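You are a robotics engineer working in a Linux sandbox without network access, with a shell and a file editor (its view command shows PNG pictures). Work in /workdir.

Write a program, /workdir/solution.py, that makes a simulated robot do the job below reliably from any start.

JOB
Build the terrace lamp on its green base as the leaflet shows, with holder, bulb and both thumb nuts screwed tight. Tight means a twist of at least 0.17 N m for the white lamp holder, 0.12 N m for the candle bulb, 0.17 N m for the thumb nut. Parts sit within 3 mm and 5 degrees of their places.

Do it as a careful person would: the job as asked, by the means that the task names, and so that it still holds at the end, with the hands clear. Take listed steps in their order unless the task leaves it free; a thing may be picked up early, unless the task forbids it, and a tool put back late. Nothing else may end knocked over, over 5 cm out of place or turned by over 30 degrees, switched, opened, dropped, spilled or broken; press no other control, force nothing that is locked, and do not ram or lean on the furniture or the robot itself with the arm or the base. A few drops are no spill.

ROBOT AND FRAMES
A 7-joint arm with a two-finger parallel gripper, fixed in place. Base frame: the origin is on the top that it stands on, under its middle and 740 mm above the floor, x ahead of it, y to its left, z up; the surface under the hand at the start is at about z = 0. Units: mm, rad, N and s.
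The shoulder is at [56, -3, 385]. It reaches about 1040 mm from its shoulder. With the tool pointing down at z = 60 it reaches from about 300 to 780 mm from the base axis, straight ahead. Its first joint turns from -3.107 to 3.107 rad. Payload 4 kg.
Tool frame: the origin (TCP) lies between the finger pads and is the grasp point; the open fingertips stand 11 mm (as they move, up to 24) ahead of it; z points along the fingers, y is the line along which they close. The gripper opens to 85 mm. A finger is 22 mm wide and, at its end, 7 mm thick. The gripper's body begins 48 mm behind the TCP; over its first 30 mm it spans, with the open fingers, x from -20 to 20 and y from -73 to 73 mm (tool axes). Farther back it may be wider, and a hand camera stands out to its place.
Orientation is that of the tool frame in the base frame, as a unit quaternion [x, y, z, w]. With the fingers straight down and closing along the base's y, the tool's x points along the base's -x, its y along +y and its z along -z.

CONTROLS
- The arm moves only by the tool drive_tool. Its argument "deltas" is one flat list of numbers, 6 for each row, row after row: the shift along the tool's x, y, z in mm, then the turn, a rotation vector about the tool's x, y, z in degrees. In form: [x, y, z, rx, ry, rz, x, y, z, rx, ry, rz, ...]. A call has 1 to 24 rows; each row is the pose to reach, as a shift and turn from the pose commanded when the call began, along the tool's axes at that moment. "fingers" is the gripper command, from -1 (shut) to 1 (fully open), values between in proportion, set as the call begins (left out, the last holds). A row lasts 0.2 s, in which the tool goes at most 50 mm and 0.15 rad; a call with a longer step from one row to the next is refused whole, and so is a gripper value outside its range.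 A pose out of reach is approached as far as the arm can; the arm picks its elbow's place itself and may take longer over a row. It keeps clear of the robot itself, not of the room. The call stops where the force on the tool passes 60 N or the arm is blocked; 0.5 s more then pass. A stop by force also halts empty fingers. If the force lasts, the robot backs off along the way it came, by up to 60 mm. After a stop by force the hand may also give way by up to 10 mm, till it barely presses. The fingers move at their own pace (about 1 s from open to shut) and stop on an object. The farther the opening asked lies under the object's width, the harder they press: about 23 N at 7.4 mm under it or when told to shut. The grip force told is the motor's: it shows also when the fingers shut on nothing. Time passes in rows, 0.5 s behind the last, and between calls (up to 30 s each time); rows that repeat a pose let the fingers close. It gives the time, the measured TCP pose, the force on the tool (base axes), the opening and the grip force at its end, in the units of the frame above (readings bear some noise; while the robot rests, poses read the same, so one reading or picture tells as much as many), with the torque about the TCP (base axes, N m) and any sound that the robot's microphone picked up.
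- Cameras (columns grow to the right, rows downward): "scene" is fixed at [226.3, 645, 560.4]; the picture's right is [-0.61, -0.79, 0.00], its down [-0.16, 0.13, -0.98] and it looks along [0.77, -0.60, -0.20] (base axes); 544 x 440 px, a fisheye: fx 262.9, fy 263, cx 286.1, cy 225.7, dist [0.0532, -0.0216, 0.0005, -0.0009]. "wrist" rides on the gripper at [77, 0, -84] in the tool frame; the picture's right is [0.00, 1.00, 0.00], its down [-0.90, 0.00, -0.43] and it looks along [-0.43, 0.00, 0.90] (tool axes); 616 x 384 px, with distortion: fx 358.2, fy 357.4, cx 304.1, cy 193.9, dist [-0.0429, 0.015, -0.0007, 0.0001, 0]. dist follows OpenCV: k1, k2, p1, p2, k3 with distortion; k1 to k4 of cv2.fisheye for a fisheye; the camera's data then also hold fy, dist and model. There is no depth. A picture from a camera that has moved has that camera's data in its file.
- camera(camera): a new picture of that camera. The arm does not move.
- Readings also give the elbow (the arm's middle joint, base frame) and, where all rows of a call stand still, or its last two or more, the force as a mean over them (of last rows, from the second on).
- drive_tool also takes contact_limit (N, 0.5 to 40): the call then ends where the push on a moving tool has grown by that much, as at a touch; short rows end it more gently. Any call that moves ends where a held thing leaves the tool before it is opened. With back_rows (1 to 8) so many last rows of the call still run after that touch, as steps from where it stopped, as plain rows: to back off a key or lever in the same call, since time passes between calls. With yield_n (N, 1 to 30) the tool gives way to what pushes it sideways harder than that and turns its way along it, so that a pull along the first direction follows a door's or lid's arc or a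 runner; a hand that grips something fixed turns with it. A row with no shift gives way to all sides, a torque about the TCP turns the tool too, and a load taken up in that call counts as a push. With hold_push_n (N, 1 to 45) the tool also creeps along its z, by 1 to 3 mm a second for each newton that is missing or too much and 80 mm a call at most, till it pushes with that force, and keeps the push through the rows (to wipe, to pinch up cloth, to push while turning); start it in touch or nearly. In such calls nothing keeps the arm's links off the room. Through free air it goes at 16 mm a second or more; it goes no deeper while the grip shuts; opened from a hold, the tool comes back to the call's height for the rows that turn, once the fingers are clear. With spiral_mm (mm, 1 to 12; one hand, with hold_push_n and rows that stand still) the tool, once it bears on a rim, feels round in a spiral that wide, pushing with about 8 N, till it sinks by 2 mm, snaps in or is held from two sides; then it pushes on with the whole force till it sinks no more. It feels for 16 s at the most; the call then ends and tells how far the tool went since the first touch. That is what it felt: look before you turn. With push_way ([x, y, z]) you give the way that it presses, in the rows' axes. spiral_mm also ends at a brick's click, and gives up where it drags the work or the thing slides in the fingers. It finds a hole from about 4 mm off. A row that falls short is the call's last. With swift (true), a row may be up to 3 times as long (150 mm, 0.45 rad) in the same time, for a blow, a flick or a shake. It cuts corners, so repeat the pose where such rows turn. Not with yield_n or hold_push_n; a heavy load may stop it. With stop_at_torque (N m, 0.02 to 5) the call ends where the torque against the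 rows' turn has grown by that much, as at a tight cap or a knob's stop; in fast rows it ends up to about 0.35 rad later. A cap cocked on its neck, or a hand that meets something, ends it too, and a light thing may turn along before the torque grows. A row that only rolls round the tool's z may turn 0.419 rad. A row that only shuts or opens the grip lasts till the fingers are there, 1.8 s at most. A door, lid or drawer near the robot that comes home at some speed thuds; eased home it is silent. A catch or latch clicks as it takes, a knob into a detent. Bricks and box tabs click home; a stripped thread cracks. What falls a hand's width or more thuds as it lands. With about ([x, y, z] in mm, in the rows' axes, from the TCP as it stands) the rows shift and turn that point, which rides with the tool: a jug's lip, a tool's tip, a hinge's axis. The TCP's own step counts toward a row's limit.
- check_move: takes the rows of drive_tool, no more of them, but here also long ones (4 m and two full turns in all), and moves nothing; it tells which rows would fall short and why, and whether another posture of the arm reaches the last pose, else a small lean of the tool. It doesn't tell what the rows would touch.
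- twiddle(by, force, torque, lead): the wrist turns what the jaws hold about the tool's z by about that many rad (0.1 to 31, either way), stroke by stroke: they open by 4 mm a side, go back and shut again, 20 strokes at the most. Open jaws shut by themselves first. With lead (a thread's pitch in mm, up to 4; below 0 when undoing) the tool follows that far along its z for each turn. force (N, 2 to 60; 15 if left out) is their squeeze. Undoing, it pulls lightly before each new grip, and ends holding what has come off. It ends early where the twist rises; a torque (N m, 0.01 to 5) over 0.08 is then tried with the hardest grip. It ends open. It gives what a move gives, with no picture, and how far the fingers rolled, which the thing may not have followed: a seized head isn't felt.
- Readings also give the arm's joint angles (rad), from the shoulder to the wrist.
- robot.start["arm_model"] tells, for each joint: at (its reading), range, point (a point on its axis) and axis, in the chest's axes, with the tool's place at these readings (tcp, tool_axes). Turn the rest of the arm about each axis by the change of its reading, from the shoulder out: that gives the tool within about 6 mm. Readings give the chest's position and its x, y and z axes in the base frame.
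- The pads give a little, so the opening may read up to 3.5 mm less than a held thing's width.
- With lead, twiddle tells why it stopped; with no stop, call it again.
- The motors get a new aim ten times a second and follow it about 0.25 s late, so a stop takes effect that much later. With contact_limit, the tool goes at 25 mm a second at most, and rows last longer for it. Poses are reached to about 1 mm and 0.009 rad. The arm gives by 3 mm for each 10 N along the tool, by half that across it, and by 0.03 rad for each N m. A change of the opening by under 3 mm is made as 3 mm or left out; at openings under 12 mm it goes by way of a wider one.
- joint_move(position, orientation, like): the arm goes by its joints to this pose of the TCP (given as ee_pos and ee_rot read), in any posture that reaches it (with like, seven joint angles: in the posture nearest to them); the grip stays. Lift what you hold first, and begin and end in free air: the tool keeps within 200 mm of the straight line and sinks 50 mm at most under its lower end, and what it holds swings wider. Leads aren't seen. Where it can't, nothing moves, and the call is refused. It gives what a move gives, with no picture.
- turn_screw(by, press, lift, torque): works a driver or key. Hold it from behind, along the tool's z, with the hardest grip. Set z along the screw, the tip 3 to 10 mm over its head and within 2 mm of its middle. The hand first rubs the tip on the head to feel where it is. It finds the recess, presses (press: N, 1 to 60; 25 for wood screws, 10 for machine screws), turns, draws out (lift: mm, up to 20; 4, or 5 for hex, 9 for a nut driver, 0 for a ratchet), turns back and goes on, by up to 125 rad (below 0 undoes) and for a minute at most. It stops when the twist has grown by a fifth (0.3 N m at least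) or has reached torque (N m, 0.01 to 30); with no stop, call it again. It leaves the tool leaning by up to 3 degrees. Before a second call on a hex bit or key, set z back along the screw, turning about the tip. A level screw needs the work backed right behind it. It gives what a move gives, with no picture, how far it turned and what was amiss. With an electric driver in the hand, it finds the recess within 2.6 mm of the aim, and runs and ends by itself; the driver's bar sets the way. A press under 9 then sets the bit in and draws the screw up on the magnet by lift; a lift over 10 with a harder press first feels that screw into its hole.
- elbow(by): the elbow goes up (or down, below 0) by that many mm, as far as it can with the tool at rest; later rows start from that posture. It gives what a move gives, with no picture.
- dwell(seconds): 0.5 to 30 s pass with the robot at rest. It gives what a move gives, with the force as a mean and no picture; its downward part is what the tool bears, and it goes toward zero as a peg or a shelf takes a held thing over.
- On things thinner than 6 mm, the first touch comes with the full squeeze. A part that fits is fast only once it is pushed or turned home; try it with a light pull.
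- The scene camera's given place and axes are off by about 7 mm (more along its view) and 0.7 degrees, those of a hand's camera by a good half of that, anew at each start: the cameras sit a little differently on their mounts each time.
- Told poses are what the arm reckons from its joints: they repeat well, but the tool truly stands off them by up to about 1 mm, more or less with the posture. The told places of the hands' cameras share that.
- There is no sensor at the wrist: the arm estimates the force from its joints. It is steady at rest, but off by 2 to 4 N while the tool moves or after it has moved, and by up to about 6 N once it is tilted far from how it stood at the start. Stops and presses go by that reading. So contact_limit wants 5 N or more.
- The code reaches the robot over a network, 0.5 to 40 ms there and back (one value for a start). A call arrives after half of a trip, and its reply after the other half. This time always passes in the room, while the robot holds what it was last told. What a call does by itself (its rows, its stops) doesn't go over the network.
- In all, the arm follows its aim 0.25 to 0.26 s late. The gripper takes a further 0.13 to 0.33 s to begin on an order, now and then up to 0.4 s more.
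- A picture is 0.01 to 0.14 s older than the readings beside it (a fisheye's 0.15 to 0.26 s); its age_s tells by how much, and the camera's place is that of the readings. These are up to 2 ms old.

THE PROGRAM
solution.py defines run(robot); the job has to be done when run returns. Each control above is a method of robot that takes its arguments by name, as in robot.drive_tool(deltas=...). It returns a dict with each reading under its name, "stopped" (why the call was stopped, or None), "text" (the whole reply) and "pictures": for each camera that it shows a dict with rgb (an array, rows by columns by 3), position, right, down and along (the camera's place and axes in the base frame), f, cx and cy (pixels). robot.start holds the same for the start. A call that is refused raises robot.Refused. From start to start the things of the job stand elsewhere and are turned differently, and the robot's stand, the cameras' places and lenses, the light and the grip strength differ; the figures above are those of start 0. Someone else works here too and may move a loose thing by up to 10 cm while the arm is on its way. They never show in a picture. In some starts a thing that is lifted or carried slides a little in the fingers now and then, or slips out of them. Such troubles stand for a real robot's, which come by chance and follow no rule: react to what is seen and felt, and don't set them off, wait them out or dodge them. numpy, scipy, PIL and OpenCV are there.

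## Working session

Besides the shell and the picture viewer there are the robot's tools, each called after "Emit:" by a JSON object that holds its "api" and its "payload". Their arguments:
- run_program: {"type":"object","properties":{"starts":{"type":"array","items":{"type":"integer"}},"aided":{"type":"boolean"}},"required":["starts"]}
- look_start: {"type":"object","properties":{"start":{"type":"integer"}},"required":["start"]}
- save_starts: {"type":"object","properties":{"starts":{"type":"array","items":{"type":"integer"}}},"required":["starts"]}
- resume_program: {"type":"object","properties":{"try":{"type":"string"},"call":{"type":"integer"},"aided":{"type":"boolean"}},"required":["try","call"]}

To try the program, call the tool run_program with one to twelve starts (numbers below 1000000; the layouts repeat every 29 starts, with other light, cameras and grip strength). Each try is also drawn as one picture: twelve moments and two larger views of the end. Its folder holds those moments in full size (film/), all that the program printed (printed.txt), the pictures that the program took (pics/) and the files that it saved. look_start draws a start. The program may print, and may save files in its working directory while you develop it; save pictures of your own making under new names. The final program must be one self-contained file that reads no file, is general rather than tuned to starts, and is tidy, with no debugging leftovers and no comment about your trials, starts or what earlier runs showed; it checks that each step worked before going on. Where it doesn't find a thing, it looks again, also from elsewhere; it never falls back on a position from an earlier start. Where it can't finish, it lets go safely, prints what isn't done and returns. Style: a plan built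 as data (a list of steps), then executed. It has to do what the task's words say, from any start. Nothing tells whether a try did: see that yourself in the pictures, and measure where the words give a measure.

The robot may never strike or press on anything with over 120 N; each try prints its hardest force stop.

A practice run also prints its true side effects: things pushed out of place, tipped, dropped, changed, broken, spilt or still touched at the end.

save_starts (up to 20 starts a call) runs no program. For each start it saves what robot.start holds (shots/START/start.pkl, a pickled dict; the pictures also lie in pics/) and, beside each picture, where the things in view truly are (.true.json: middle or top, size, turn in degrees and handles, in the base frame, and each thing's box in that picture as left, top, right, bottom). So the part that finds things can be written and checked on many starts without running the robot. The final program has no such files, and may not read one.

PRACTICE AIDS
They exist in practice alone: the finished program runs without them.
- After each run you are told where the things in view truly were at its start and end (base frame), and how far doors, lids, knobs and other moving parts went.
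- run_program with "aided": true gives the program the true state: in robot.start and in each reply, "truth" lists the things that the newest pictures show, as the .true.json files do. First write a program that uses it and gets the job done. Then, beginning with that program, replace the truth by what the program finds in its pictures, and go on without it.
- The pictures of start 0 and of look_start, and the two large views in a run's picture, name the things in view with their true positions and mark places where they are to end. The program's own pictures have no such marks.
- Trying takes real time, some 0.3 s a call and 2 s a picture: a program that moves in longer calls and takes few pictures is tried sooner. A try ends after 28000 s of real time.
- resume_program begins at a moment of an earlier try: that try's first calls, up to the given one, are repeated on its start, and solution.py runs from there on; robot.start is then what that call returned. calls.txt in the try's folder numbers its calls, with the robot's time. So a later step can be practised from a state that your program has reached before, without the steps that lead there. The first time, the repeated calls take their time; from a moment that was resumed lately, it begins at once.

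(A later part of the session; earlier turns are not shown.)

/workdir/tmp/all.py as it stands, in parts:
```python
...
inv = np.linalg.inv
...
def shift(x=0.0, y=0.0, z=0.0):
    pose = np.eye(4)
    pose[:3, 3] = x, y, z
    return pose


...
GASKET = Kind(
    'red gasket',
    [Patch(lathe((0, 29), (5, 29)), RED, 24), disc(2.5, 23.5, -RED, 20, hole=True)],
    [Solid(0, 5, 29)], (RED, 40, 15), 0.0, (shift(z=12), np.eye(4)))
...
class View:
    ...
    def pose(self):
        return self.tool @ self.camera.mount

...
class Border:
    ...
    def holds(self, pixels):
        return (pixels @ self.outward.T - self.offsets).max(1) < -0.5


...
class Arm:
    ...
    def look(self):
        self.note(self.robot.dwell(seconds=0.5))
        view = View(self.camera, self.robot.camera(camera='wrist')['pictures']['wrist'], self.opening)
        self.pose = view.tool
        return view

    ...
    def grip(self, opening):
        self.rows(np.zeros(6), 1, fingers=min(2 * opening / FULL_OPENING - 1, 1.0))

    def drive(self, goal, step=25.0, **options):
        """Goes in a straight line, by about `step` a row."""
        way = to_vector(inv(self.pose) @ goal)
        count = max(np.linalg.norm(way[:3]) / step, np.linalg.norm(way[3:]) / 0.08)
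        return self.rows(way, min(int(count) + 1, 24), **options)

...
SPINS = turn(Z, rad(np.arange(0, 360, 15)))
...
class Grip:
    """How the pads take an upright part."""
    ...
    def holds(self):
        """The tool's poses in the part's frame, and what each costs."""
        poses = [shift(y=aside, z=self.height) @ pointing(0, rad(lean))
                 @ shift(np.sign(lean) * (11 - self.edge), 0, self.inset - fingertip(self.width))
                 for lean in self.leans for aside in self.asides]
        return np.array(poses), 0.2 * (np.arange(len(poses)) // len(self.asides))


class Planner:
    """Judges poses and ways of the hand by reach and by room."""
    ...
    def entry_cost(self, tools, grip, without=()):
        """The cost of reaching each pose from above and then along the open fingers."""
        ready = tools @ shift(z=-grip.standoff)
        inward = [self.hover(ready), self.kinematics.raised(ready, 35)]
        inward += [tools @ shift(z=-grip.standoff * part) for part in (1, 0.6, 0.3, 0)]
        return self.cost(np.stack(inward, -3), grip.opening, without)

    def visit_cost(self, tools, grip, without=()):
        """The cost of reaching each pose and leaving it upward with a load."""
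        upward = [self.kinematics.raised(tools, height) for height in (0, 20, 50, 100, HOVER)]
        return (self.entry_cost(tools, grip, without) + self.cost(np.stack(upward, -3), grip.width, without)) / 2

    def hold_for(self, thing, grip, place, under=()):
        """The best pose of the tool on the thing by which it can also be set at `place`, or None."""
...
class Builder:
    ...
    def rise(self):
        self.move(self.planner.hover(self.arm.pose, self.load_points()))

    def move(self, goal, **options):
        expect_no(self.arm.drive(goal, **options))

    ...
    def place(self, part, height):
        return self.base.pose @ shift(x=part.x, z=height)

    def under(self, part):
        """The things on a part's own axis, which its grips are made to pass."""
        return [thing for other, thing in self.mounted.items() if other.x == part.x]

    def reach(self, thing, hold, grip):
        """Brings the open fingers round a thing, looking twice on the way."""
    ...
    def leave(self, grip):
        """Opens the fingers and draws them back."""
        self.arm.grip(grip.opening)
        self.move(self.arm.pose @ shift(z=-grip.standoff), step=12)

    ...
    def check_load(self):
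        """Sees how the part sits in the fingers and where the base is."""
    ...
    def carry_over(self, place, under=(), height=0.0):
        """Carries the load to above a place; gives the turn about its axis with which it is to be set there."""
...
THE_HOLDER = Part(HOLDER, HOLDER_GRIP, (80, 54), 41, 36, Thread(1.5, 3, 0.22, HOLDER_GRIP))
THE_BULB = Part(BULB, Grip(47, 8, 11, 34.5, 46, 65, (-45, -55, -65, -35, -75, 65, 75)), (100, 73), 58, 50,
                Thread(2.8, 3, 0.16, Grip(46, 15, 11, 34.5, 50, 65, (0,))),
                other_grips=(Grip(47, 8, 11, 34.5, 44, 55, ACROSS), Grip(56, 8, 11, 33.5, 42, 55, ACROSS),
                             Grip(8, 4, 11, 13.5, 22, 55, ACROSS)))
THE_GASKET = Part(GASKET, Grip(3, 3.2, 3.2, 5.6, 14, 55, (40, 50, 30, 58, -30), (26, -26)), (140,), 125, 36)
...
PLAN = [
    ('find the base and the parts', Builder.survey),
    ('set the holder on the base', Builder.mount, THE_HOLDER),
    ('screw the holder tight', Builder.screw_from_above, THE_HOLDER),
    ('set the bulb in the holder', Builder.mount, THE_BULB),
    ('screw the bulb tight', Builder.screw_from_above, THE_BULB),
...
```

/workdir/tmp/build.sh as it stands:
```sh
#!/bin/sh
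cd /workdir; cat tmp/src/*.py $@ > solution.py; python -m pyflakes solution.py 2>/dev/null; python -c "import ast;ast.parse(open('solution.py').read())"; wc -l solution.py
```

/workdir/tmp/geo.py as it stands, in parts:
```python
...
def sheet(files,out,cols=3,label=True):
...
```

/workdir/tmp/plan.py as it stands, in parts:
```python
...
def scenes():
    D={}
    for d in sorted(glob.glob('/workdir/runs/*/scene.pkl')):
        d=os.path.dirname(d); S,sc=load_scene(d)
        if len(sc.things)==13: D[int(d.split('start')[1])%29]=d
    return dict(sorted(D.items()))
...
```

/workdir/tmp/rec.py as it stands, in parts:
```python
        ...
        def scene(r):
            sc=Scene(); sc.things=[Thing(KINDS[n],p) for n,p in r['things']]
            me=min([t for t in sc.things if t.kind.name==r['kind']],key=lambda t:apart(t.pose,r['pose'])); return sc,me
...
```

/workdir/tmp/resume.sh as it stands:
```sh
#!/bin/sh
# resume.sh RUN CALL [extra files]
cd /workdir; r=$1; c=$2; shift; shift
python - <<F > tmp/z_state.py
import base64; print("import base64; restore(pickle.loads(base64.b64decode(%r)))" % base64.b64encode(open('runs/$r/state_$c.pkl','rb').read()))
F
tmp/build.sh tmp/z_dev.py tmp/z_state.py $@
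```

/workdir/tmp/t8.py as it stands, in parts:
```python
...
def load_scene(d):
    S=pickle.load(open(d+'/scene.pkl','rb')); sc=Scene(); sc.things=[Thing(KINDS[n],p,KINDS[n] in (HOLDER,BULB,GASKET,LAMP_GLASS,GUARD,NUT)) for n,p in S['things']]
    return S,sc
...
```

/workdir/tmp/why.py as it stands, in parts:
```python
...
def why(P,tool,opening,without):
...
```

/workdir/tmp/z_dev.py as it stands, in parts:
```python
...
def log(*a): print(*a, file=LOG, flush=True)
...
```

```bash
cd /workdir/runs; sed -n '/lay the gasket/,$p' 038_start16/log.txt | cut -c1-200; ls 038_start13 038_start16; cd ../tmp; python rec.py 038_start16 "kind[:3] in ('lam','bra')" 4 "(220,170)"
```

```text
== lay the gasket round the collar c142 t407.4 cpu24
  reach red gasket [ 514.  -327.4   37.3] lean -30 q [-0.9  1.3  0.   1.1 -0.5  1.2 -0.7] c142
   reached err [ 0.8  1.5 -0.5] tilt 0
   load p37 c157 w5.1 [ 0.1 -0.6 -0.1] [ 0.8 -0.2 -0.7] [0.7] at [-181.4   58.3   11.9] 0.6 base [ 0.7  0.6 -0.1] err [ 0.1  0.3 -0.4] tilt 0
   load p38 c164 w5.1 [-0.1 -0.2  0. ] [ 0.8 -0.2 -0.1] [0.63] at [  1.3  -0.9 149.5] 0.5 base [-0.5  0.1 -0. ] err [-0.3  1.2 -0.9] tilt 1
   load p39 c167 w5.1 [-0.1 -0.2  0. ] [ 0.8 -0.1  0. ] [0.64] at [  0.1   0.5 139.9] 0.3 base [-0.2  0.2 -0. ] err [-0.4  0.7 -0.5] tilt 1
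   load p40 c171 w5.1 [-0.1 -0.1  0. ] [ 0.7 -0.   0.3] [0.59] at [  0.1   0.1 121.3] 0.3 base [-0.1  0.1 -0. ] err [-0.6  1.2 -0.1] tilt 1
   inspect p41 [-0.  -0.1  0.3  0.1  0.1] 0.88 0.73 [([360.0, -270.0, 39.0], 0)]
== stand the glass on the gasket c176 t449.8 cpu25
  reach lamp glass [363.  -38.5  69.8] lean -15 q [-0.1  0.8  0.   2.1  0.1  0.5  0.1] c176
   reached err [ 0.7  1.1 -0.5] tilt 0
   load p44 c188 w54.3 [ 0.   0.2 -0. ] [ 0.5 -0.  -0.1] [0.57] at [  -1.9 -233.8   -0.2] 0.1 base [ 0.1 -0.5 -0. ] err [ 0.4  1.6 -0.5] tilt 0
   load p45 c193 w54.3 [ 0.   0.2 -0. ] [ 0.5 -0.  -0.1] [0.45] at [  0.4  -0.9 159.5] 0.2 base [-0.2  0.   0. ] err [ 1.2  0.5 -0.9] tilt 0
   load p46 c196 w54.3 [ 0.1  0.2 -0. ] [ 0.4 -0.1 -0.1] [0.47] at [ -0.5  -0.5 160.3] 0.4 base [-0.4  0.   0. ] err [ 1.3  0.5 -0.1] tilt 0
   load p47 c199 w54.3 [ 0.   0.2 -0. ] [ 0.5 -0.1 -0.1] [0.43] at [ -0.2   0.1 140.1] 0.2 base [-0.2 -0.1  0. ] err [ 0.8  0.6 -0.3] tilt 0
   load p48 c202 w54.3 [-0.1  0.2  0. ] [ 0.5  0.2 -0.2] [0.54] at [ 1.4  0.  60.3] 0.5 base [-0.3  0.3  0. ] err [ 0.9  0.3 -0.1] tilt 1
   [204] drive_tool stop: stopped in row 24: the force on the tool changed by as much as was ask   [0.1, -0.1, -0.5] 
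   load p49 c206 w54.3 [-0.   0.3  0. ] [ 0.6  0.1 -0.2] [0.66] at [-0.5 -0.7 40.7] 0.2 base [-0.2 -0.1  0. ] err [ 1.2  0.1 -0.6] tilt 0
   inspect p50 [-0.3 -0.6  0.  -0.3  0.1] 0.48 1.0 [([361.0, -269.0, 97.0], 0)]
   inspect p51 [-1.2 -0.1 -0.4  0.1  0.6] 0.5 1.0 [([361.0, -269.0, 97.0], 0)]
   inspect p52 [-1.4 -1.2 -2.  -0.6  0.8] 0.83 1.0 [([361.0, -269.0, 97.0], 0)]
   inspect p53 [-0.4  0.   0.5 -0.1  0.2] 0.53 1.0 [([361.0, -269.0, 97.0], 0)]
== put the guard over the glass and the studs c221 t509.4 cpu27
  reach brass guard [  96.3 -375.   140. ] lean 0 q [-1.5  0.6  0.   2.1  0.   0.5 -0.3] c221
   reached err [ 0.5  0.4 -0.5] tilt 0
   load p56 c233 w23.5 [-0.2 -0.6  0.1] [-1.   0.2 -0.2] [0.91] at [264.6 106.3   0.8] 0.5 base [-1. -0.  0.] err [ 1.1 -0.5  0.4] tilt 0
   load p57 c240 w23.5 [-0.  -0.6  0.2] [-0.8  0.  -0. ] [0.86] at [ -1.9  -0.7 159.3] 0.2 base [ 0.  -0.2 -0. ] err [ 1.2  0.3 -0.1] tilt 0
   load p58 c243 w23.5 [-0.1 -0.6  0.2] [-0.8  0.  -0. ] [0.86] at [ -0.5   0.1 159.7] 0.2 base [-0.1 -0.  -0. ] err [2.  0.2 0.3] tilt 0
   load p59 c246 w23.5 [0.  0.1 0.1] [ 0.4 -0.1  0.3] [0.81] at [  0.1  -0.1 100.1] 0.4 base [ 0.2 -0.3  0. ] err [ 0.8  0.7 -0.3] tilt 1
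   load p60 c249 w23.5 [0.1 0.  0.1] [ 0.6 -0.1  0.2] [0.74] at [-0.6  0.6 64.6] 0.4 base [-0.1 -0.3 -0. ] err [0.8 0.3 0.2] tilt 1
   [251] drive_tool stop: stopped in row 24: the force on the tool changed by as much as was ask   [-0.1, -3.2, -1.0] 
   load p61 c253 w23.5 [-0.  -0.1  0.1] [0.1 0.  0.2] [0.72] at [ 0.1 -0.6 46.2] 0.4 base [-0.2 -0.3 -0. ] err [ 1.   0.3 -0.1] tilt 0
   inspect p62 [ 0.1 -0.8  0.5 -0.6 -0.2] 0.66 0.46 [([360.0, -269.0, 110.0], 0)]
== set the first thumb nut on its stud c258 t554.0 cpu28
  reach thumb nut [ 340.1 -428.6   29.2] lean -20 q [-0.8  1.1  0.   1.3  0.3  0.9  0.6] c258
   reached err [1.  0.6 0. ] tilt 0
   load p65 c270 w23.2 [-0.  -0.4  0. ] [-0.  -0.  -0.2] [0.82] at [ 20.9 158.3  -0.1] 0.2 base [-0.2 -0.2 -0. ] err [-0.2  0.3  0. ] tilt 0
   load p66 c275 w23.2 [-0.  -0.3  0. ] [ 0.   0.  -0.1] [0.8] at [-66.   -0.5 149.7] 0.4 base [-0.  -0.3  0. ] err [ 0.5  0.2 -0.2] tilt 1
   load p67 c278 w23.2 [ 0.  -0.3 -0. ] [-0.   0.  -0.1] [0.78] at [-65.4  -0.2  85.2] 0.2 base [-0.2 -0.3  0. ] err [0.1 0.9 0.3] tilt 0
   load p68 c281 w23.2 [ 0.  -0.3 -0. ] [-0.   0.  -0.1] [0.82] at [-65.8   0.5  63.6] 0.2 base [-0.3 -0.3  0. ] err [ 0.7  0.2 -0.3] tilt 0
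   [283] drive_tool stop: stopped in row 14: the force on the tool changed by as much as was ask   [-1.1, -1.0, 0.8] 
   load p69 c285 w23.2 [ 0.  -0.5 -0. ] [ 0.1 -0.  -0.1] [0.81] at [-65.9   0.   56.4] 0.3 base [-0.  -0.3 -0. ] err [0.4 0.7 0.5] tilt 0
   inspect p70 [-0.1  0.   0.  -0.  -0.1] 0.86 1.0 [([426.0, -270.0, 63.0], 0)]
== screw the first thumb nut tight c290 t590.8 cpu30
  reach thumb nut [ 428.7 -267.4   79.2] lean -25 q [-0.4  0.9  0.   1.7  0.6  0.8  0.7] c290
   reached err [ 0.4  1.5 -5.9] tilt 0
   inspect p73 [-0.   0.   0.3  0.1  0. ] 0.77 1.0 [([426.0, -270.0, 57.0], 0)]
== set the second thumb nut on its stud c456 t812.5 cpu31
  reach thumb nut [ 441.4 -160.9   29.2] lean -20 q [-0.4  1.1  0.   1.6 -0.   0.9 -0.1] c456
   reached err [0.8 0.4 0. ] tilt 0
   load p76 c468 w24.8 [-0.  -0.6  0. ] [ 0.3  0.  -0.1] [0.85] at [ -80.  -109.7   -0.2] 0.5 base [ 0.1 -0.1 -0. ] err [ 0.5  1.1 -0. ] tilt 0
   load p77 c475 w24.8 [-0.  -0.6  0. ] [ 0.3  0.  -0.1] [0.8] at [ 65.1  -0.6 149.7] 0.1 base [ 0.3  0.2 -0. ] err [ 0.1 -0.2  0.8] tilt 0
   load p78 c478 w24.8 [ 0.  -0.6 -0. ] [ 0.3  0.  -0.1] [0.84] at [66.  -0.4 85. ] 0.1 base [ 0.7  0.2 -0. ] err [-0.1  0.6  0.1] tilt 0
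   load p79 c481 w24.8 [ 0.  -0.5 -0. ] [ 0.3  0.  -0.1] [0.79] at [65.8  0.4 64. ] 0.0 base [ 0.7  0.4 -0.1] err [ 0.  -0.3  1.1] tilt 0
   [483] drive_tool stop: stopped in row 14: the force on the tool changed by as much as was ask   [0.8, -2.5, -2.7] 
   load p80 c485 w24.8 [ 0.  -0.5 -0. ] [ 0.5 -0.   0.1] [0.77] at [65.8  0.1 56.8] 0.1 base [ 0.6  0.5 -0.1] err [ 0.1 -0.1  0.9] tilt 0
   inspect p81 [ 0.  -0.   0.3 -0.2  0.3] 0.76 1.0 [([294.0, -270.0, 63.0], 0)]
== screw the second thumb nut tight c490 t854.3 cpu33
  reach thumb nut [ 290.5 -275.    78.4] lean -35 q [-1.3  0.9  0.   1.9 -0.7  0.8 -0.3] c490
   reached err [ 0.3  0.1 -5.9] tilt 0
   inspect p84 [-0.  -0.   0.4 -0.3  0.1] 0.76 1.0 [([294.0, -270.0, 57.0], 0)]
038_start13:
calls.txt
film
film.png
log.txt
pics
printed.txt
rec.pkl
scene.pkl
solution.py
state_152.pkl
state_168.pkl
state_35.pkl
state_67.pkl
state_83.pkl

038_start16:
calls.txt
film
film.png
log.txt
pics
printed.txt
rec.pkl
scene.pkl
solution.py
state_126.pkl
state_142.pkl
state_176.pkl
state_221.pkl
state_258.pkl
state_290.pkl
state_35.pkl
state_456.pkl
state_490.pkl
state_69.pkl
state_85.pkl
```

View /workdir/tmp/a.png

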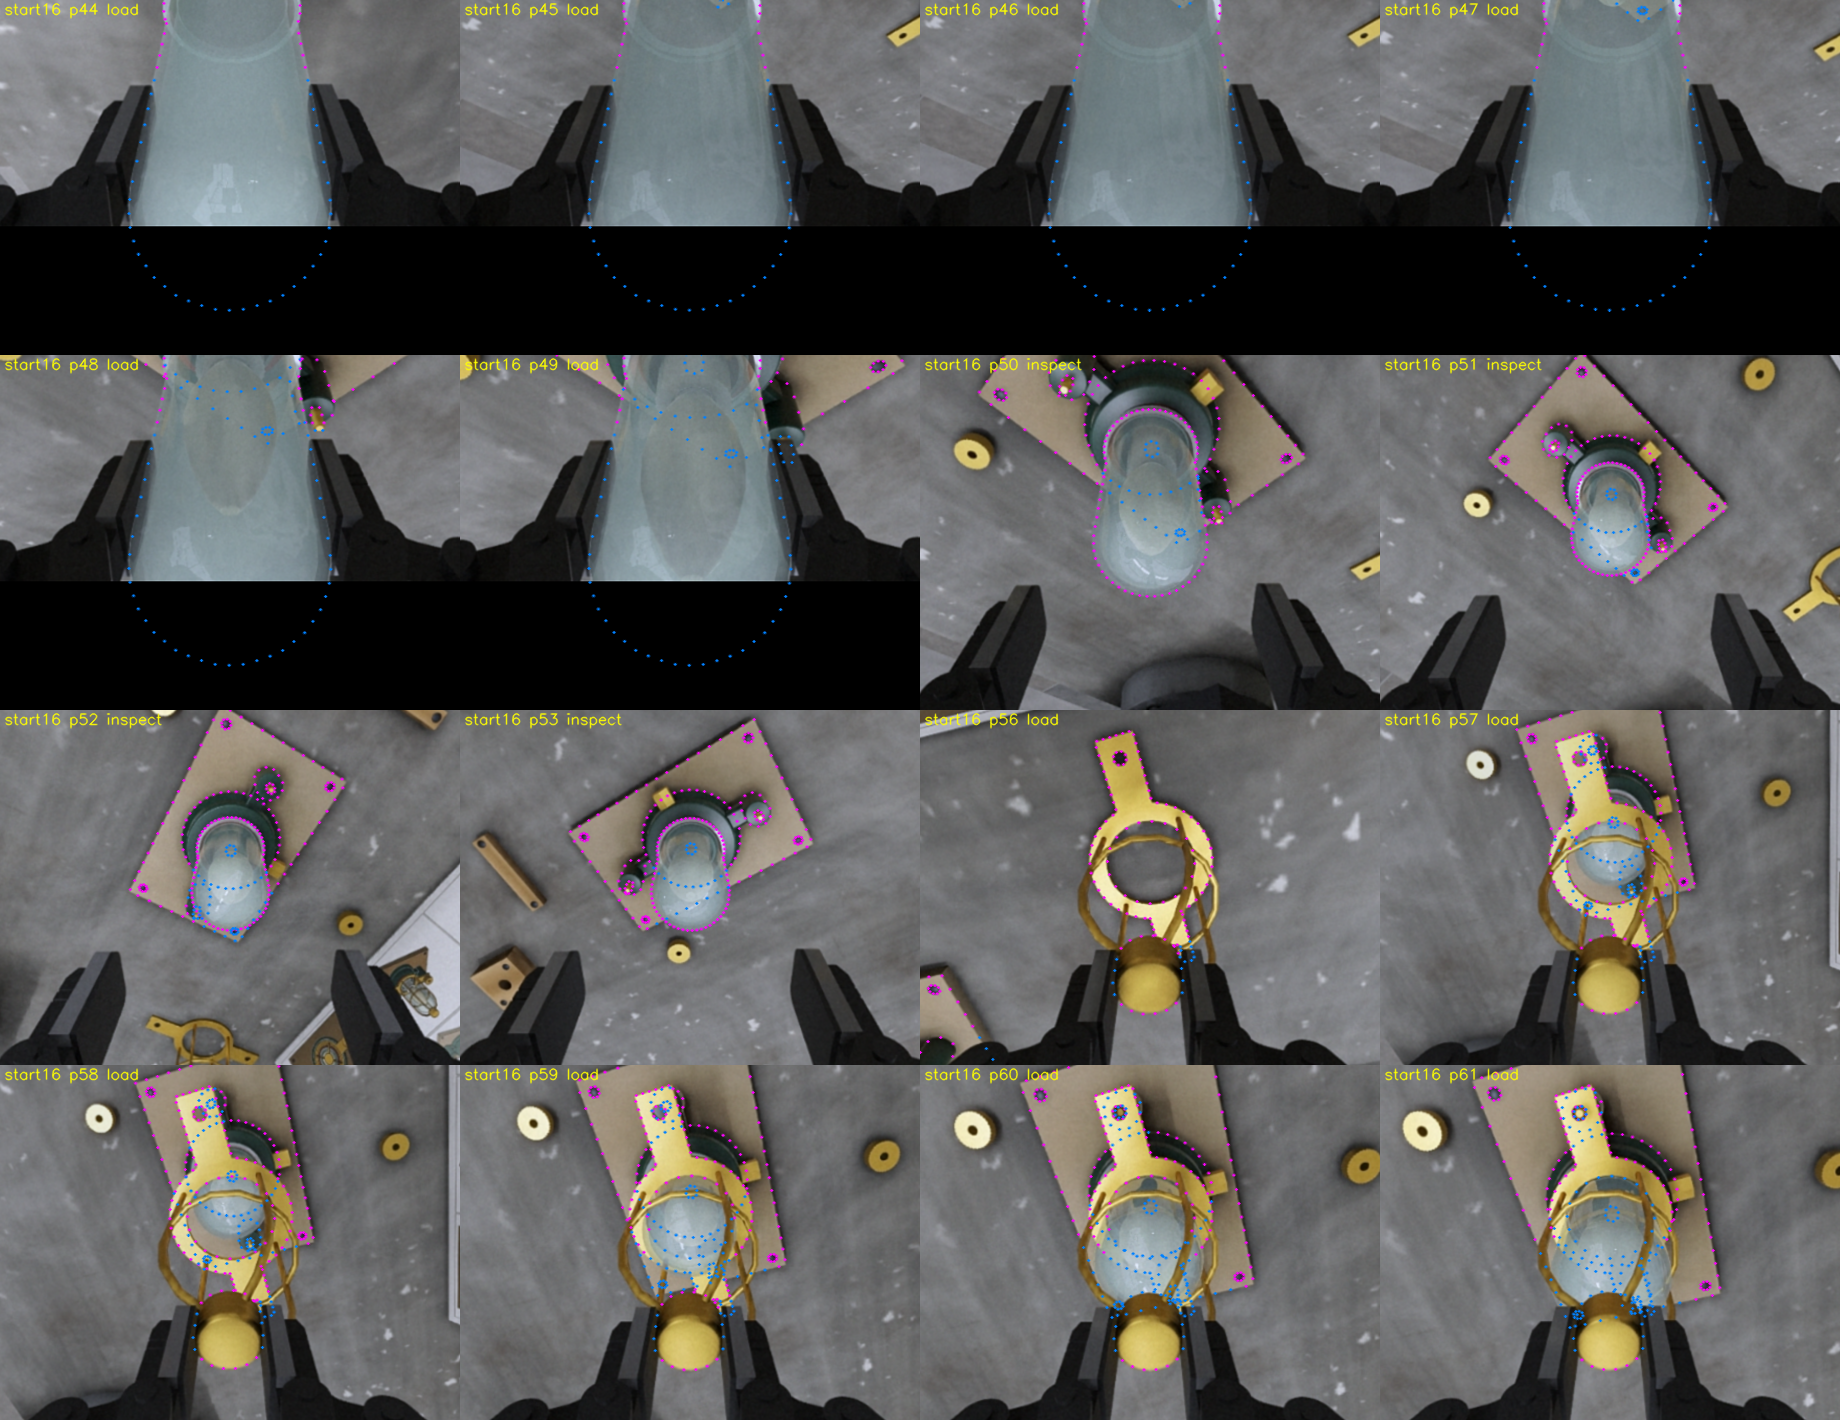

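```bash
cd /workdir/tmp; cat > z_exp.py <<'E'
def exp(b):
    arm=b.arm; R=arm.robot
    g=Grip(3,4,4,58,72,55,(55,60,50))
    th=[t for t in b.scene.things if t.kind is GASKET][0]; place=b.place(THE_GASKET,36)
    H=SPINS@g.holds()[0][:,None]; under=b.under(THE_GASKET)
    log([''.join('#' if x else '.' for x in r) for r in np.isfinite(b.planner.visit_cost(th.pose@H,g,[th]))])
    log([''.join('#' if x else '.' for x in r) for r in np.isfinite(b.planner.visit_cost(place@H,g,[th]))])
    hold=b.planner.hold_for(th,g,place,[])
    b.reach(th,hold,g)
    for w in (60,57,54,51,46,0):
        arm.grip(w); arm.look(); log(w,arm.opening,R.last['grasp_force'],[t for t in R.truth if 'gasket' in t['name']])
    arm.grip(70); arm.look(); log(arm.opening,[t for t in R.truth if 'gasket' in t['name']])
PLAN[:]=[('exp',exp)]
E
./resume.sh 038_start13 168 tmp/z_exp.py
```

```text
1417 solution.py
```

Emit:
{"api": "resume_program", "payload": {"try": "038_start13", "call": 168, "aided": true}}

```text
start 13: the program crashed; ended at 437 s after 1 calls; force stops 0; side effects: none; picture: runs/039_start13/film.png
truly, at the start (base frame, mm): red gasket middle [640.0, -230.0, 15.0], turned 90.0 degrees; lamp glass middle [479.0, 19.0, 56.0], turned -83.0 degrees; brass guard middle [149.0, -305.0, 64.0], turned 106.0 degrees; white lamp holder middle [361.0, -31.0, 16.0], turned -79.0 degrees; candle bulb middle [747.0, -251.0, 18.0], turned -6.0 degrees; thumb nut middle [505.0, -268.0, 7.0], turned -108.0 degrees; thumb nut middle [335.0, -285.0, 7.0], turned -5.0 degrees
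truly, at the end (base frame, mm): red gasket middle [640.0, -230.0, 15.0], turned 90.0 degrees; lamp glass middle [479.0, 19.0, 56.0], turned -83.0 degrees; brass guard middle [149.0, -305.0, 64.0], turned 106.0 degrees; white lamp holder middle [460.0, -170.0, 52.0], turned -100.0 degrees; candle bulb middle [460.0, -170.0, 92.0], turned 23.0 degrees; thumb nut middle [505.0, -268.0, 7.0], turned -108.0 degrees; thumb nut middle [335.0, -285.0, 7.0], turned -5.0 degrees; leaflet middle [449.0, -438.0, 133.0], turned -175.0 degrees
Traceback (most recent call last):
  File "solution.py", line 1402, in run
    try: _run(Spy(robot))
         ~~~~^^^^^^^^^^^^
  File "solution.py", line 1313, in run
    action(builder, *parts)
    ~~~~~~^^^^^^^^^^^^^^^^^
  File "solution.py", line 1413, in exp
    b.reach(th,hold,g)
    ~~~~~~~^^^^^^^^^^^
  File "solution.py", line 1329, in g
    if before: before(self, *a, **k)
               ~~~~~~^^^^^^^^^^^^^^^
  File "solution.py", line 1359, in before_reach
    t = thing.pose @ hold; q = b.kinematics.inverse(t)[0]
        ~~~~~~~~~~~^~~~~~
ValueError: matmul: Input operand 1 does not have enough dimensions (has 0, gufunc core with signature (n?,k),(k,m?)->(n?,m?) requires 1)
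```

```bash
cd /workdir/runs; d=$(ls -d 039*); cut -c1-250 $d/log.txt; ls $d/pics | tr '\n' ' '
```

```text
['..#..............####...', '..#..............###....', '..##.............####...']
['........................', '........................', '........................']ls: cannot access '039_start13/pics': No such file or directory
```

```bash
cd /workdir/tmp; cat > g1.py <<'E'
from why import *
D=scenes()
for s in (13,4):
    S,sc=load_scene(D[s]); P=Planner(kin,sc); base=sc.things[1]
    for part in (THE_HOLDER,THE_BULB):
        th=[t for t in sc.things if t.loose and t.kind is part.kind][0]; th.pose=base.pose@shift(part.x,0,part.seat); th.loose=False
    th=[t for t in sc.things if t.kind is GASKET][0]
    for ln in (45,55,65):
        g=Grip(3,4,4,58,66,55,(ln,)); T=base.pose@shift(z=41)@SPINS@g.holds()[0][0]
        for i in (0,3,6,9,12,15,18,21): print(s,ln,i,why(P,T[i],66,[th]))
E
python g1.py | cut -c1-150 | head -26
sed -i 's/hold=b.planner.hold_for(th,g,place,\[\])/hold=H.reshape(-1,4,4)[b.planner.visit_cost(th.pose@H,g,[th]).argmin()]/' z_exp.py; ./resume.sh 038_start13 168 tmp/z_exp.py
```

```text
13 45 0 
13 45 3 
13 45 6 
13 45 9 
13 45 12 
13 45 15 
13 45 18 
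13 45 21 
13 55 0 
13 55 3 base7 -2.3@[-19. -46. -33.]
13 55 6 glass2 -4.9@[  -0.   -0. -152.]
13 55 9 IK[ 0.1  1.3  0.   2.5 -0.7 -1.5 -0.5] base8 -2.3@[-19.  46. -33.]
13 55 12 
13 55 15 base8 -2.3@[-19. -46. -33.]
13 55 18 leaflet0 -14.7@[  -0.   -0. -312.]
13 55 21 base7 -2.3@[-19.  46. -33.]
13 65 0 IK[-0.2  1.8  0.   0.   0.3  2.4 -2.8]
13 65 3 base7 -4.7@[-19. -46. -33.]
13 65 6 glass2 -32.2@[  -0.   -0. -184.]
13 65 9 base8 -4.7@[-19.  46. -33.]
13 65 12 
13 65 15 base8 -4.7@[-19. -46. -33.]
13 65 18 leaflet0 -41.2@[  -0.   -0. -280.]
13 65 21 IK[-0.6  1.8  0.   0.  -0.3  2.4  2.8] base7 -4.7@[-19.  46. -33.] leaflet0 -6.5@[  -0.   -0. -312.]
4 45 0 
4 45 3 
1417 solution.py
```

Emit:
{"api": "resume_program", "payload": {"try": "038_start13", "call": 168, "aided": true}}

```text
start 13: the program ran to its end; ended at 476 s after 34 calls; force stops 0; side effects: none; picture: runs/040_start13/film.png
truly, at the start (base frame, mm): red gasket middle [640.0, -230.0, 15.0], turned 90.0 degrees; lamp glass middle [479.0, 19.0, 56.0], turned -83.0 degrees; brass guard middle [149.0, -305.0, 64.0], turned 106.0 degrees; white lamp holder middle [361.0, -31.0, 16.0], turned -79.0 degrees; candle bulb middle [747.0, -251.0, 18.0], turned -6.0 degrees; thumb nut middle [505.0, -268.0, 7.0], turned -108.0 degrees; thumb nut middle [335.0, -285.0, 7.0], turned -5.0 degrees
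truly, at the end (base frame, mm): red gasket middle [640.0, -228.0, 15.0], turned 87.0 degrees; lamp glass middle [479.0, 19.0, 56.0], turned -83.0 degrees; brass guard middle [149.0, -305.0, 64.0], turned 106.0 degrees; white lamp holder middle [460.0, -170.0, 52.0], turned -100.0 degrees; candle bulb middle [460.0, -170.0, 92.0], turned 23.0 degrees; thumb nut middle [335.0, -285.0, 7.0], turned -5.0 degrees; leaflet middle [449.0, -438.0, 133.0], turned -175.0 degrees
The lamp is built.
```

```bash
cd /workdir/runs; d=$(ls -d 040*); cut -c1-250 $d/log.txt; ls $d/pics | tr '\n' ' '; cd ../tmp; python - <<'E'
import glob,cv2,geo
fs=sorted(glob.glob('/workdir/runs/040*/pics/*wrist.png'))[-8:]
geo.sheet([cv2.imread(f)[100:,100:500] for f in fs],'a.png',4)
E
```

```text
['..#..............####...', '..#..............###....', '..##.............####...']
['........................', '........................', '........................']
  reach red gasket [ 635.5 -224.8   30.1] lean 50 q [-0.   1.2  0.   1.7 -1.2 -0.8  0.3] c1
   reached err [ 0.4 -0.7 -0.5] tilt 0
60 60.5 0.1 [{'name': 'red gasket', 'centre': [640.0, -230.0, 15.0], 'size': [58.0, 58.0, 5.0], 'yaw': 90.0, 'tilt': 0, 'foot_top_z': [12.0, 17.0]}]
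57 57.7 0.1 [{'name': 'red gasket', 'centre': [640.0, -230.0, 15.0], 'size': [58.0, 58.0, 5.0], 'yaw': 90.0, 'tilt': 0, 'foot_top_z': [12.0, 17.0]}]
54 53.4 0.7 [{'name': 'red gasket', 'centre': [640.0, -230.0, 15.0], 'size': [58.0, 58.0, 5.0], 'yaw': 90.0, 'tilt': 0, 'foot_top_z': [12.0, 17.0]}]
51 49.5 1.0 [{'name': 'red gasket', 'centre': [640.0, -229.0, 15.0], 'size': [58.0, 58.0, 5.0], 'yaw': 90.0, 'tilt': 0, 'foot_top_z': [12.0, 17.0]}]
46 44.5 1.4 [{'name': 'red gasket', 'centre': [640.0, -229.0, 15.0], 'size': [58.0, 58.0, 5.0], 'yaw': 89.0, 'tilt': 0, 'foot_top_z': [12.0, 17.0]}]
0 26.1 40.1 [{'name': 'red gasket', 'centre': [640.0, -230.0, 15.0], 'size': [58.0, 58.0, 5.0], 'yaw': 88.0, 'tilt': 0, 'foot_top_z': [12.0, 17.0]}]
69.8 [{'name': 'red gasket', 'centre': [640.0, -228.0, 15.0], 'size': [58.0, 58.0, 5.0], 'yaw': 87.0, 'tilt': 0, 'foot_top_z': [12.0, 17.0]}]
205_wrist.json 205_wrist.png 208_wrist.json 208_wrist.png 214_wrist.json 214_wrist.png 217_wrist.json 217_wrist.png 220_wrist.json 220_wrist.png 223_wrist.json 223_wrist.png 226_wrist.json 226_wrist.png 229_wrist.json 229_wrist.png 232_wrist.json 232_wrist.png 
```

View /workdir/tmp/a.png

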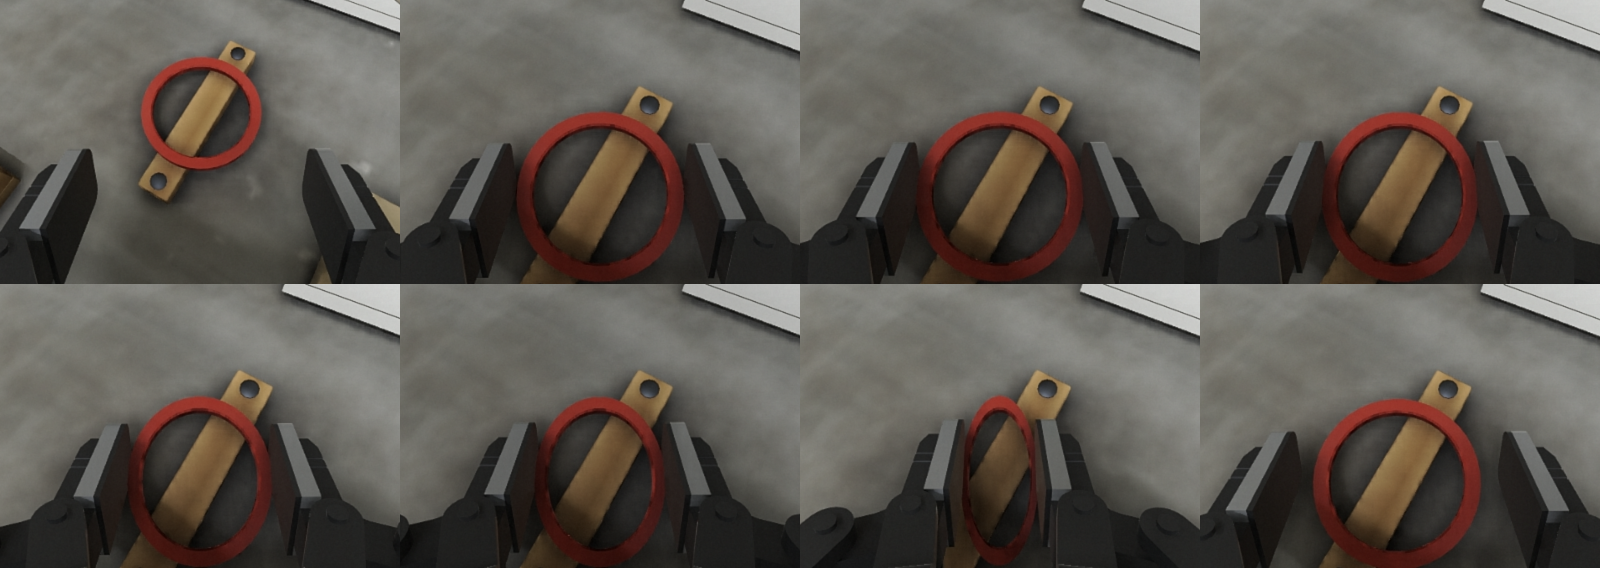

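```bash
cd /workdir/tmp; cat > z_exp.py <<'E'
def exp(b):
    arm=b.arm; R=arm.robot
    g=Grip(3,4.5,5,55.5,68,55,(42,48,55))
    th=[t for t in b.scene.things if t.kind is GASKET][0]; place=b.place(THE_GASKET,42)
    hold=b.planner.hold_for(th,g,place,b.under(THE_GASKET))
    b.reach(th,hold,g); arm.grip(55.5)
    b.load,b.load_grip,b.in_hand,th.loose=th,g,inv(hold),False; b.gripped=b.in_hand
    b.check_load(); b.move(shift(z=20)@arm.pose,step=7); b.rise()
    spin=b.carry_over(place,b.under(THE_GASKET),100)
    def at(h,m=(0,0)): return b.place(THE_GASKET,h)@spin@shift(*m)@inv(b.in_hand)
    def show(tag): arm.look(); log(tag,arm.opening,[(t['centre'],t['tilt'],t['foot_top_z']) for t in R.truth if 'gasket' in t['name']])
    for h in (140,54): b.move(at(h),step=8,contact_limit=8); b.check_load()
    d=(b.in_hand[:3,:3].T@[0,1,0]); side=d[:2]; fore=np.array([d[1],-d[0]])
    for m in (0*side,1.2*fore,-1.2*fore,1.2*side,2*fore,-2*side,-3*fore):
        b.move(at(54,m)); arm.drive(at(40,m),step=1.5,contact_limit=6); show(f'down {m}')
        arm.grip(66); show('   open')
        b.move(at(37.5),step=2); arm.grip(55.5); b.move(at(54),step=2); show('   again')
        b.gripped=b.in_hand=shift(*(b.in_hand[:3,:3]@[0,0,-1.5]))@inv(hold); b.check_load()
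PLAN[:]=[('exp',exp)]
E
./resume.sh 038_start13 168 tmp/z_exp.py
```

```text
1423 solution.py
```

Emit:
{"api": "resume_program", "payload": {"try": "038_start13", "call": 168, "aided": true}}

```text
start 13: the program ran to its end; ended at 566 s after 128 calls; force stops 0; side effects: none; picture: runs/041_start13/film.png
truly, at the start (base frame, mm): red gasket middle [640.0, -230.0, 15.0], turned 90.0 degrees; lamp glass middle [479.0, 19.0, 56.0], turned -83.0 degrees; brass guard middle [149.0, -305.0, 64.0], turned 106.0 degrees; white lamp holder middle [361.0, -31.0, 16.0], turned -79.0 degrees; candle bulb middle [747.0, -251.0, 18.0], turned -6.0 degrees; thumb nut middle [505.0, -268.0, 7.0], turned -108.0 degrees; thumb nut middle [335.0, -285.0, 7.0], turned -5.0 degrees
truly, at the end (base frame, mm): red gasket middle [642.0, -230.0, 15.0], turned 90.0 degrees; lamp glass middle [479.0, 19.0, 56.0], turned -83.0 degrees; brass guard middle [149.0, -305.0, 64.0], turned 106.0 degrees; candle bulb middle [460.0, -170.0, 92.0], turned 23.0 degrees; thumb nut middle [505.0, -268.0, 7.0], turned -108.0 degrees; thumb nut middle [335.0, -285.0, 7.0], turned -5.0 degrees; leaflet middle [449.0, -438.0, 133.0], turned -175.0 degrees
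The lamp is built.
```

```bash
cd /workdir/runs; d=$(ls -d 041*); cut -c1-170 $d/log.txt
```

```text
  reach red gasket [ 640.6 -225.4   30.3] lean 42 q [-0.   1.3  0.   1.   0.8  1.1 -2.3] c1
   reached err [ 0.1 -0.4 -0.5] tilt 0
   load p3 c15 w55.8 [ 0.  -0.1 -0. ] [-1.1  0.  -1.1] [0.92] at [-180.9   60.3   11.9] 0.3 base [ 0.3  0.1 -0. ] err [-0.6 -0.3 -0.3] tilt 0
   load p4 c24 w55.8 [-0. -0. -0.] [-0.   0.  -0.1] [0.29] at [ -2.2  -0.1 156. ] 0.2 base [-0.5 -0.1  0. ] err [-179.6   60.2  143.8] tilt 0
   load p5 c27 w55.8 [-0.  -0.1 -0. ] [-1.5  0.1 -1. ] [0.48] at [  2.1   0.4 139.7] 0.4 base [-0.5  0.   0. ] err [-183.8   59.5  127.5] tilt 0
   load p6 c30 w55.8 [-0. -0.  0.] [-0.  0.  0.] [0.0] at [-1.2 -0.8 54.1] 0.2 base [-0.7 -0.2  0. ] err [-180.4   61.    41.9] tilt 0
down [-0.  0.] 55.8 [([642.0, -230.0, 15.0], 0, [12.0, 17.0])]
   open 66.3 [([642.0, -230.0, 15.0], 0, [12.0, 17.0])]
   again 55.8 [([642.0, -230.0, 15.0], 0, [12.0, 17.0])]
   load p10 c44 w55.8 [-0. -0.  0.] [ 0.  0. -0.] [0.03] at [-0.5  1.2 50.5] 0.3 base [-0.6 -0.2  0. ] err [-181.2   59.    38.3] tilt 0
down [0.3 1.2] 55.8 [([642.0, -230.0, 15.0], 0, [12.0, 17.0])]
   open 66.7 [([642.0, -230.0, 15.0], 0, [12.0, 17.0])]
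   again 55.8 [([642.0, -230.0, 15.0], 0, [12.0, 17.0])]
   load p14 c58 w55.8 [0. 0. 0.] [-0.  0.  0.] [0.02] at [-0.9  0.7 53. ] 0.3 base [-0.6 -0.2  0. ] err [-180.7   59.5   40.8] tilt 0
down [-0.3 -1.2] 55.8 [([642.0, -230.0, 15.0], 0, [12.0, 17.0])]
   open 66.7 [([642.0, -230.0, 15.0], 0, [12.0, 17.0])]
   again 55.8 [([642.0, -230.0, 15.0], 0, [12.0, 17.0])]
   load p18 c72 w55.8 [ 0. -0.  0.] [-0.  0.  0.] [0.0] at [-0.6 -0.2 53. ] 0.2 base [-0.5 -0.3  0. ] err [-181.2   60.4   40.8] tilt 0
down [-1.2  0.3] 55.8 [([642.0, -230.0, 15.0], 0, [12.0, 17.0])]
   open 66.7 [([642.0, -230.0, 15.0], 0, [12.0, 17.0])]
   again 55.8 [([642.0, -230.0, 15.0], 0, [12.0, 17.0])]
   load p22 c86 w55.8 [-0. -0. -0.] [-0.  0. -0.] [0.02] at [-0.7  0.3 53.3] 0.2 base [-0.4 -0.   0. ] err [-181.2   59.7   41.1] tilt 0
down [0.5 1.9] 55.8 [([642.0, -230.0, 15.0], 0, [12.0, 17.0])]
   open 66.3 [([642.0, -230.0, 15.0], 0, [12.0, 17.0])]
   again 55.8 [([642.0, -230.0, 15.0], 0, [12.0, 17.0])]
   load p26 c100 w55.8 [ 0. -0.  0.] [-0. -0.  0.] [0.01] at [-0.2 -0.  53.2] 0.2 base [-0.5  0.   0. ] err [-181.5   59.9   41. ] tilt 0
down [ 1.9 -0.5] 55.8 [([642.0, -230.0, 15.0], 0, [12.0, 17.0])]
   open 66.3 [([642.0, -230.0, 15.0], 0, [12.0, 17.0])]
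   again 55.8 [([642.0, -230.0, 15.0], 0, [12.0, 17.0])]
   load p30 c114 w55.8 [-0.  0. -0.] [ 0. -0. -0.] [0.0] at [ 0.  -1.3 53.3] 0.2 base [-0.5 -0.   0. ] err [-181.7   61.3   41.1] tilt 0
down [-0.8 -2.9] 55.8 [([642.0, -230.0, 15.0], 0, [12.0, 17.0])]
   open 66.3 [([642.0, -230.0, 15.0], 0, [12.0, 17.0])]
   again 55.8 [([642.0, -230.0, 15.0], 0, [12.0, 17.0])]
   load p34 c128 w55.8 [-0.  0. -0.] [-0.  0. -0.] [0.0] at [-0.5 -0.  53.5] 0.1 base [-0.6 -0.2  0. ] err [-181.2   60.2   41.3] tilt 0
```

```bash
cd /workdir/tmp; sed -n 180,190p ../runs/041*/calls.txt | cut -c1-100 | tr '\n' ';'; python - <<'E'
import glob,cv2,geo
fs=sorted(glob.glob('/workdir/runs/041*/pics/*wrist.png'))
geo.sheet([cv2.resize(cv2.imread(f)[120:,130:480],None,fx=2,fy=2) for f in fs[2:4]],'a.png',2)
E
```

```text
180 451.8 s drive_tool;181 453.1 s drive_tool;182 454.1 s dwell;183 454.1 s camera;184 455.3 s drive_tool;185 456.8 s drive_tool;186 457.9 s joint_move;187 460.6 s joint_move;188 463.1 s joint_move;189 465.8 s joint_move;190 467.3 s joint_move;
```

View /workdir/tmp/a.png

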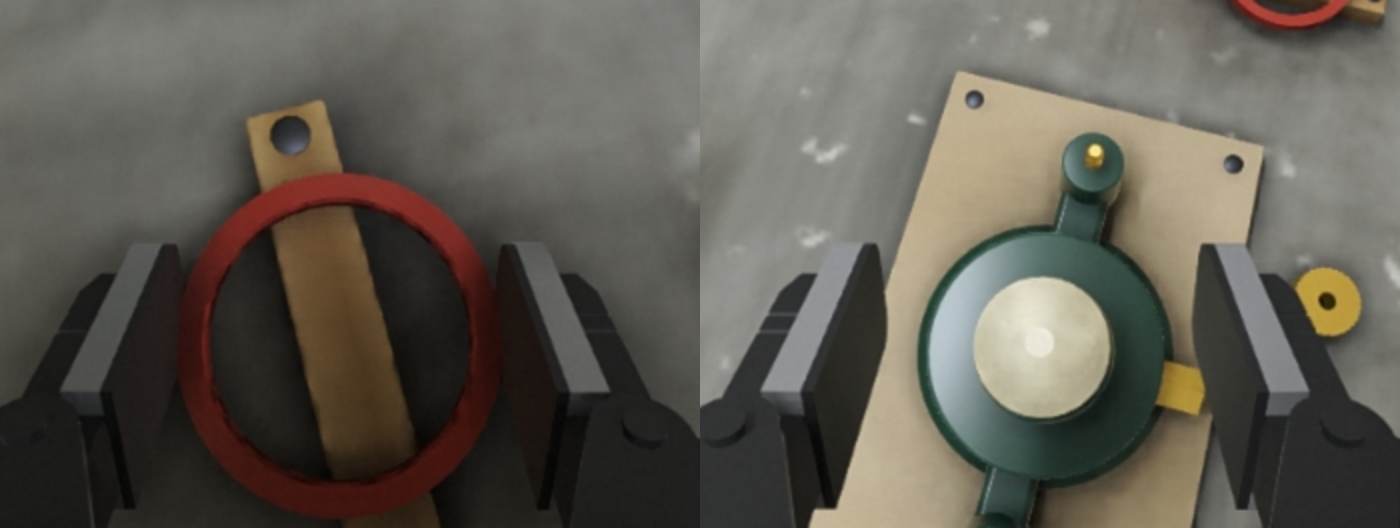

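```bash
cd /workdir/tmp; cat > z_exp.py <<'E'
def exp(b):
    arm=b.arm; R=arm.robot
    g=Grip(3,8,9,54,68,55,(40,48,55))
    th=[t for t in b.scene.things if t.kind is GASKET][0]; place=b.place(THE_GASKET,48)
    hold=b.planner.hold_for(th,g,place,b.under(THE_GASKET))
    b.reach(th,hold,g); p=arm.pose
    def show(tag): arm.look(); log(tag,arm.opening,R.last['grasp_force'],[(t['centre'],t['tilt'],t['foot_top_z']) for t in R.truth if 'gasket' in t['name']])
    for w in (56,55,54,53,51,48):
        arm.grip(w); show(f'grip {w}'); b.move(shift(z=25)@p,step=7); R.dwell(seconds=3); show('   up'); b.move(p,step=4); arm.grip(66)
PLAN[:]=[('exp',exp)]
E
./resume.sh 038_start13 168 tmp/z_exp.py
```

```text
1414 solution.py
```

Emit:
{"api": "resume_program", "payload": {"try": "038_start13", "call": 168, "aided": true}}

```text
start 13: the program ran to its end; ended at 521 s after 66 calls; force stops 0; side effects: none; picture: runs/042_start13/film.png
truly, at the start (base frame, mm): red gasket middle [640.0, -230.0, 15.0], turned 90.0 degrees; lamp glass middle [479.0, 19.0, 56.0], turned -83.0 degrees; brass guard middle [149.0, -305.0, 64.0], turned 106.0 degrees; white lamp holder middle [361.0, -31.0, 16.0], turned -79.0 degrees; candle bulb middle [747.0, -251.0, 18.0], turned -6.0 degrees; thumb nut middle [505.0, -268.0, 7.0], turned -108.0 degrees; thumb nut middle [335.0, -285.0, 7.0], turned -5.0 degrees
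truly, at the end (base frame, mm): red gasket middle [643.0, -228.0, 15.0], turned 118.0 degrees; lamp glass middle [479.0, 19.0, 56.0], turned -83.0 degrees; brass guard middle [149.0, -305.0, 64.0], turned 106.0 degrees; white lamp holder middle [460.0, -170.0, 52.0], turned -100.0 degrees; candle bulb middle [460.0, -170.0, 92.0], turned 23.0 degrees; thumb nut middle [505.0, -268.0, 7.0], turned -108.0 degrees; thumb nut middle [335.0, -285.0, 7.0], turned -5.0 degrees; leaflet middle [449.0, -438.0, 133.0], turned -175.0 degrees
The lamp is built.
```

```bash
cd /workdir/runs; d=$(ls -d 042*); cut -c1-170 $d/log.txt
```

```text
  reach red gasket [ 640.7 -224.9   25.5] lean 40 q [-0.1  1.3  0.   1.   0.8  1.1 -2.3] c1
   reached err [ 0.1 -0.2 -0.5] tilt 0
grip 56 56.9 0.7 [([640.0, -230.0, 15.0], 0, [12.0, 17.0])]
   up 56.6 0.0 [([637.0, -229.0, 15.0], 0, [12.0, 17.0])]
grip 55 55.4 0.6 [([640.0, -230.0, 15.0], 0, [12.0, 17.0])]
   up 55.0 0.1 [([640.0, -229.0, 15.0], 0, [12.0, 17.0])]
grip 54 54.2 0.8 [([640.0, -229.0, 15.0], 0, [12.0, 17.0])]
   up 53.8 0.1 [([640.0, -228.0, 15.0], 0, [12.0, 17.0])]
grip 53 52.6 3.7 [([641.0, -228.0, 15.0], 0, [12.0, 17.0])]
   up 53.0 0.2 [([642.0, -228.0, 15.0], 0, [12.0, 17.0])]
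grip 51 51.9 0.7 [([640.0, -230.0, 15.0], 0, [12.0, 17.0])]
   up 51.5 0.0 [([640.0, -231.0, 15.0], 0, [12.0, 17.0])]
grip 48 48.8 1.2 [([640.0, -228.0, 15.0], 0, [12.0, 17.0])]
   up 48.4 0.1 [([643.0, -228.0, 15.0], 0, [12.0, 17.0])]
```

```bash
cd /workdir/tmp; cat > z_exp.py <<'E'
def exp(b):
    arm=b.arm; R=arm.robot
    g=Grip(5,4,4,58,78,55,(42,48,55))
    th=[t for t in b.scene.things if t.kind is GASKET][0]; th.pose=b.place(THE_GASKET,36); th.loose=False; b.mounted[THE_GASKET]=th
    H=SPINS@g.holds()[0][:,None]; C=b.planner.entry_cost(th.pose@H,g,[th]); log(C)
    def show(tag): arm.look(); log(tag,arm.opening,R.last['grasp_force'],[(t['centre'],t['tilt'],t['foot_top_z']) for t in R.truth if 'gasket' in t['name']])
    for k in range(2):
        hold=H.reshape(-1,4,4)[C.argmin()]; log('closing',(th.pose@hold)[:3,1])
        b.reach(th,hold,g); show('at'); arm.grip(56); show('56'); b.leave(g); show('left'); b.rise()
        C[np.abs(H[...,:3,1]@hold[:3,1])>0.5]=np.inf
PLAN[:]=[('exp',exp)]
E
./resume.sh 038_start13 168 tmp/z_exp.py
```

```text
1415 solution.py
```

Emit:
{"api": "resume_program", "payload": {"try": "038_start13", "call": 213, "aided": true}}

```text
start 13: the program ran to its end; ended at 575 s after 46 calls; force stops 0; side effects: none; picture: runs/043_start13/film.png
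truly, at the start (base frame, mm): red gasket middle [640.0, -230.0, 15.0], turned 90.0 degrees; lamp glass middle [479.0, 19.0, 56.0], turned -83.0 degrees; brass guard middle [149.0, -305.0, 64.0], turned 106.0 degrees; white lamp holder middle [361.0, -31.0, 16.0], turned -79.0 degrees; candle bulb middle [747.0, -251.0, 18.0], turned -6.0 degrees; thumb nut middle [505.0, -268.0, 7.0], turned -108.0 degrees; thumb nut middle [335.0, -285.0, 7.0], turned -5.0 degrees
truly, at the end (base frame, mm): red gasket middle [460.0, -169.0, 39.0], turned -19.0 degrees; lamp glass middle [479.0, 19.0, 56.0], turned -83.0 degrees; brass guard middle [149.0, -305.0, 64.0], turned 106.0 degrees; white lamp holder middle [460.0, -170.0, 52.0], turned -100.0 degrees; candle bulb middle [460.0, -170.0, 92.0], turned 23.0 degrees; thumb nut middle [505.0, -268.0, 7.0], turned -108.0 degrees; thumb nut middle [335.0, -285.0, 7.0], turned -5.0 degrees; leaflet middle [449.0, -438.0, 133.0], turned -175.0 degrees
The lamp is built.
```

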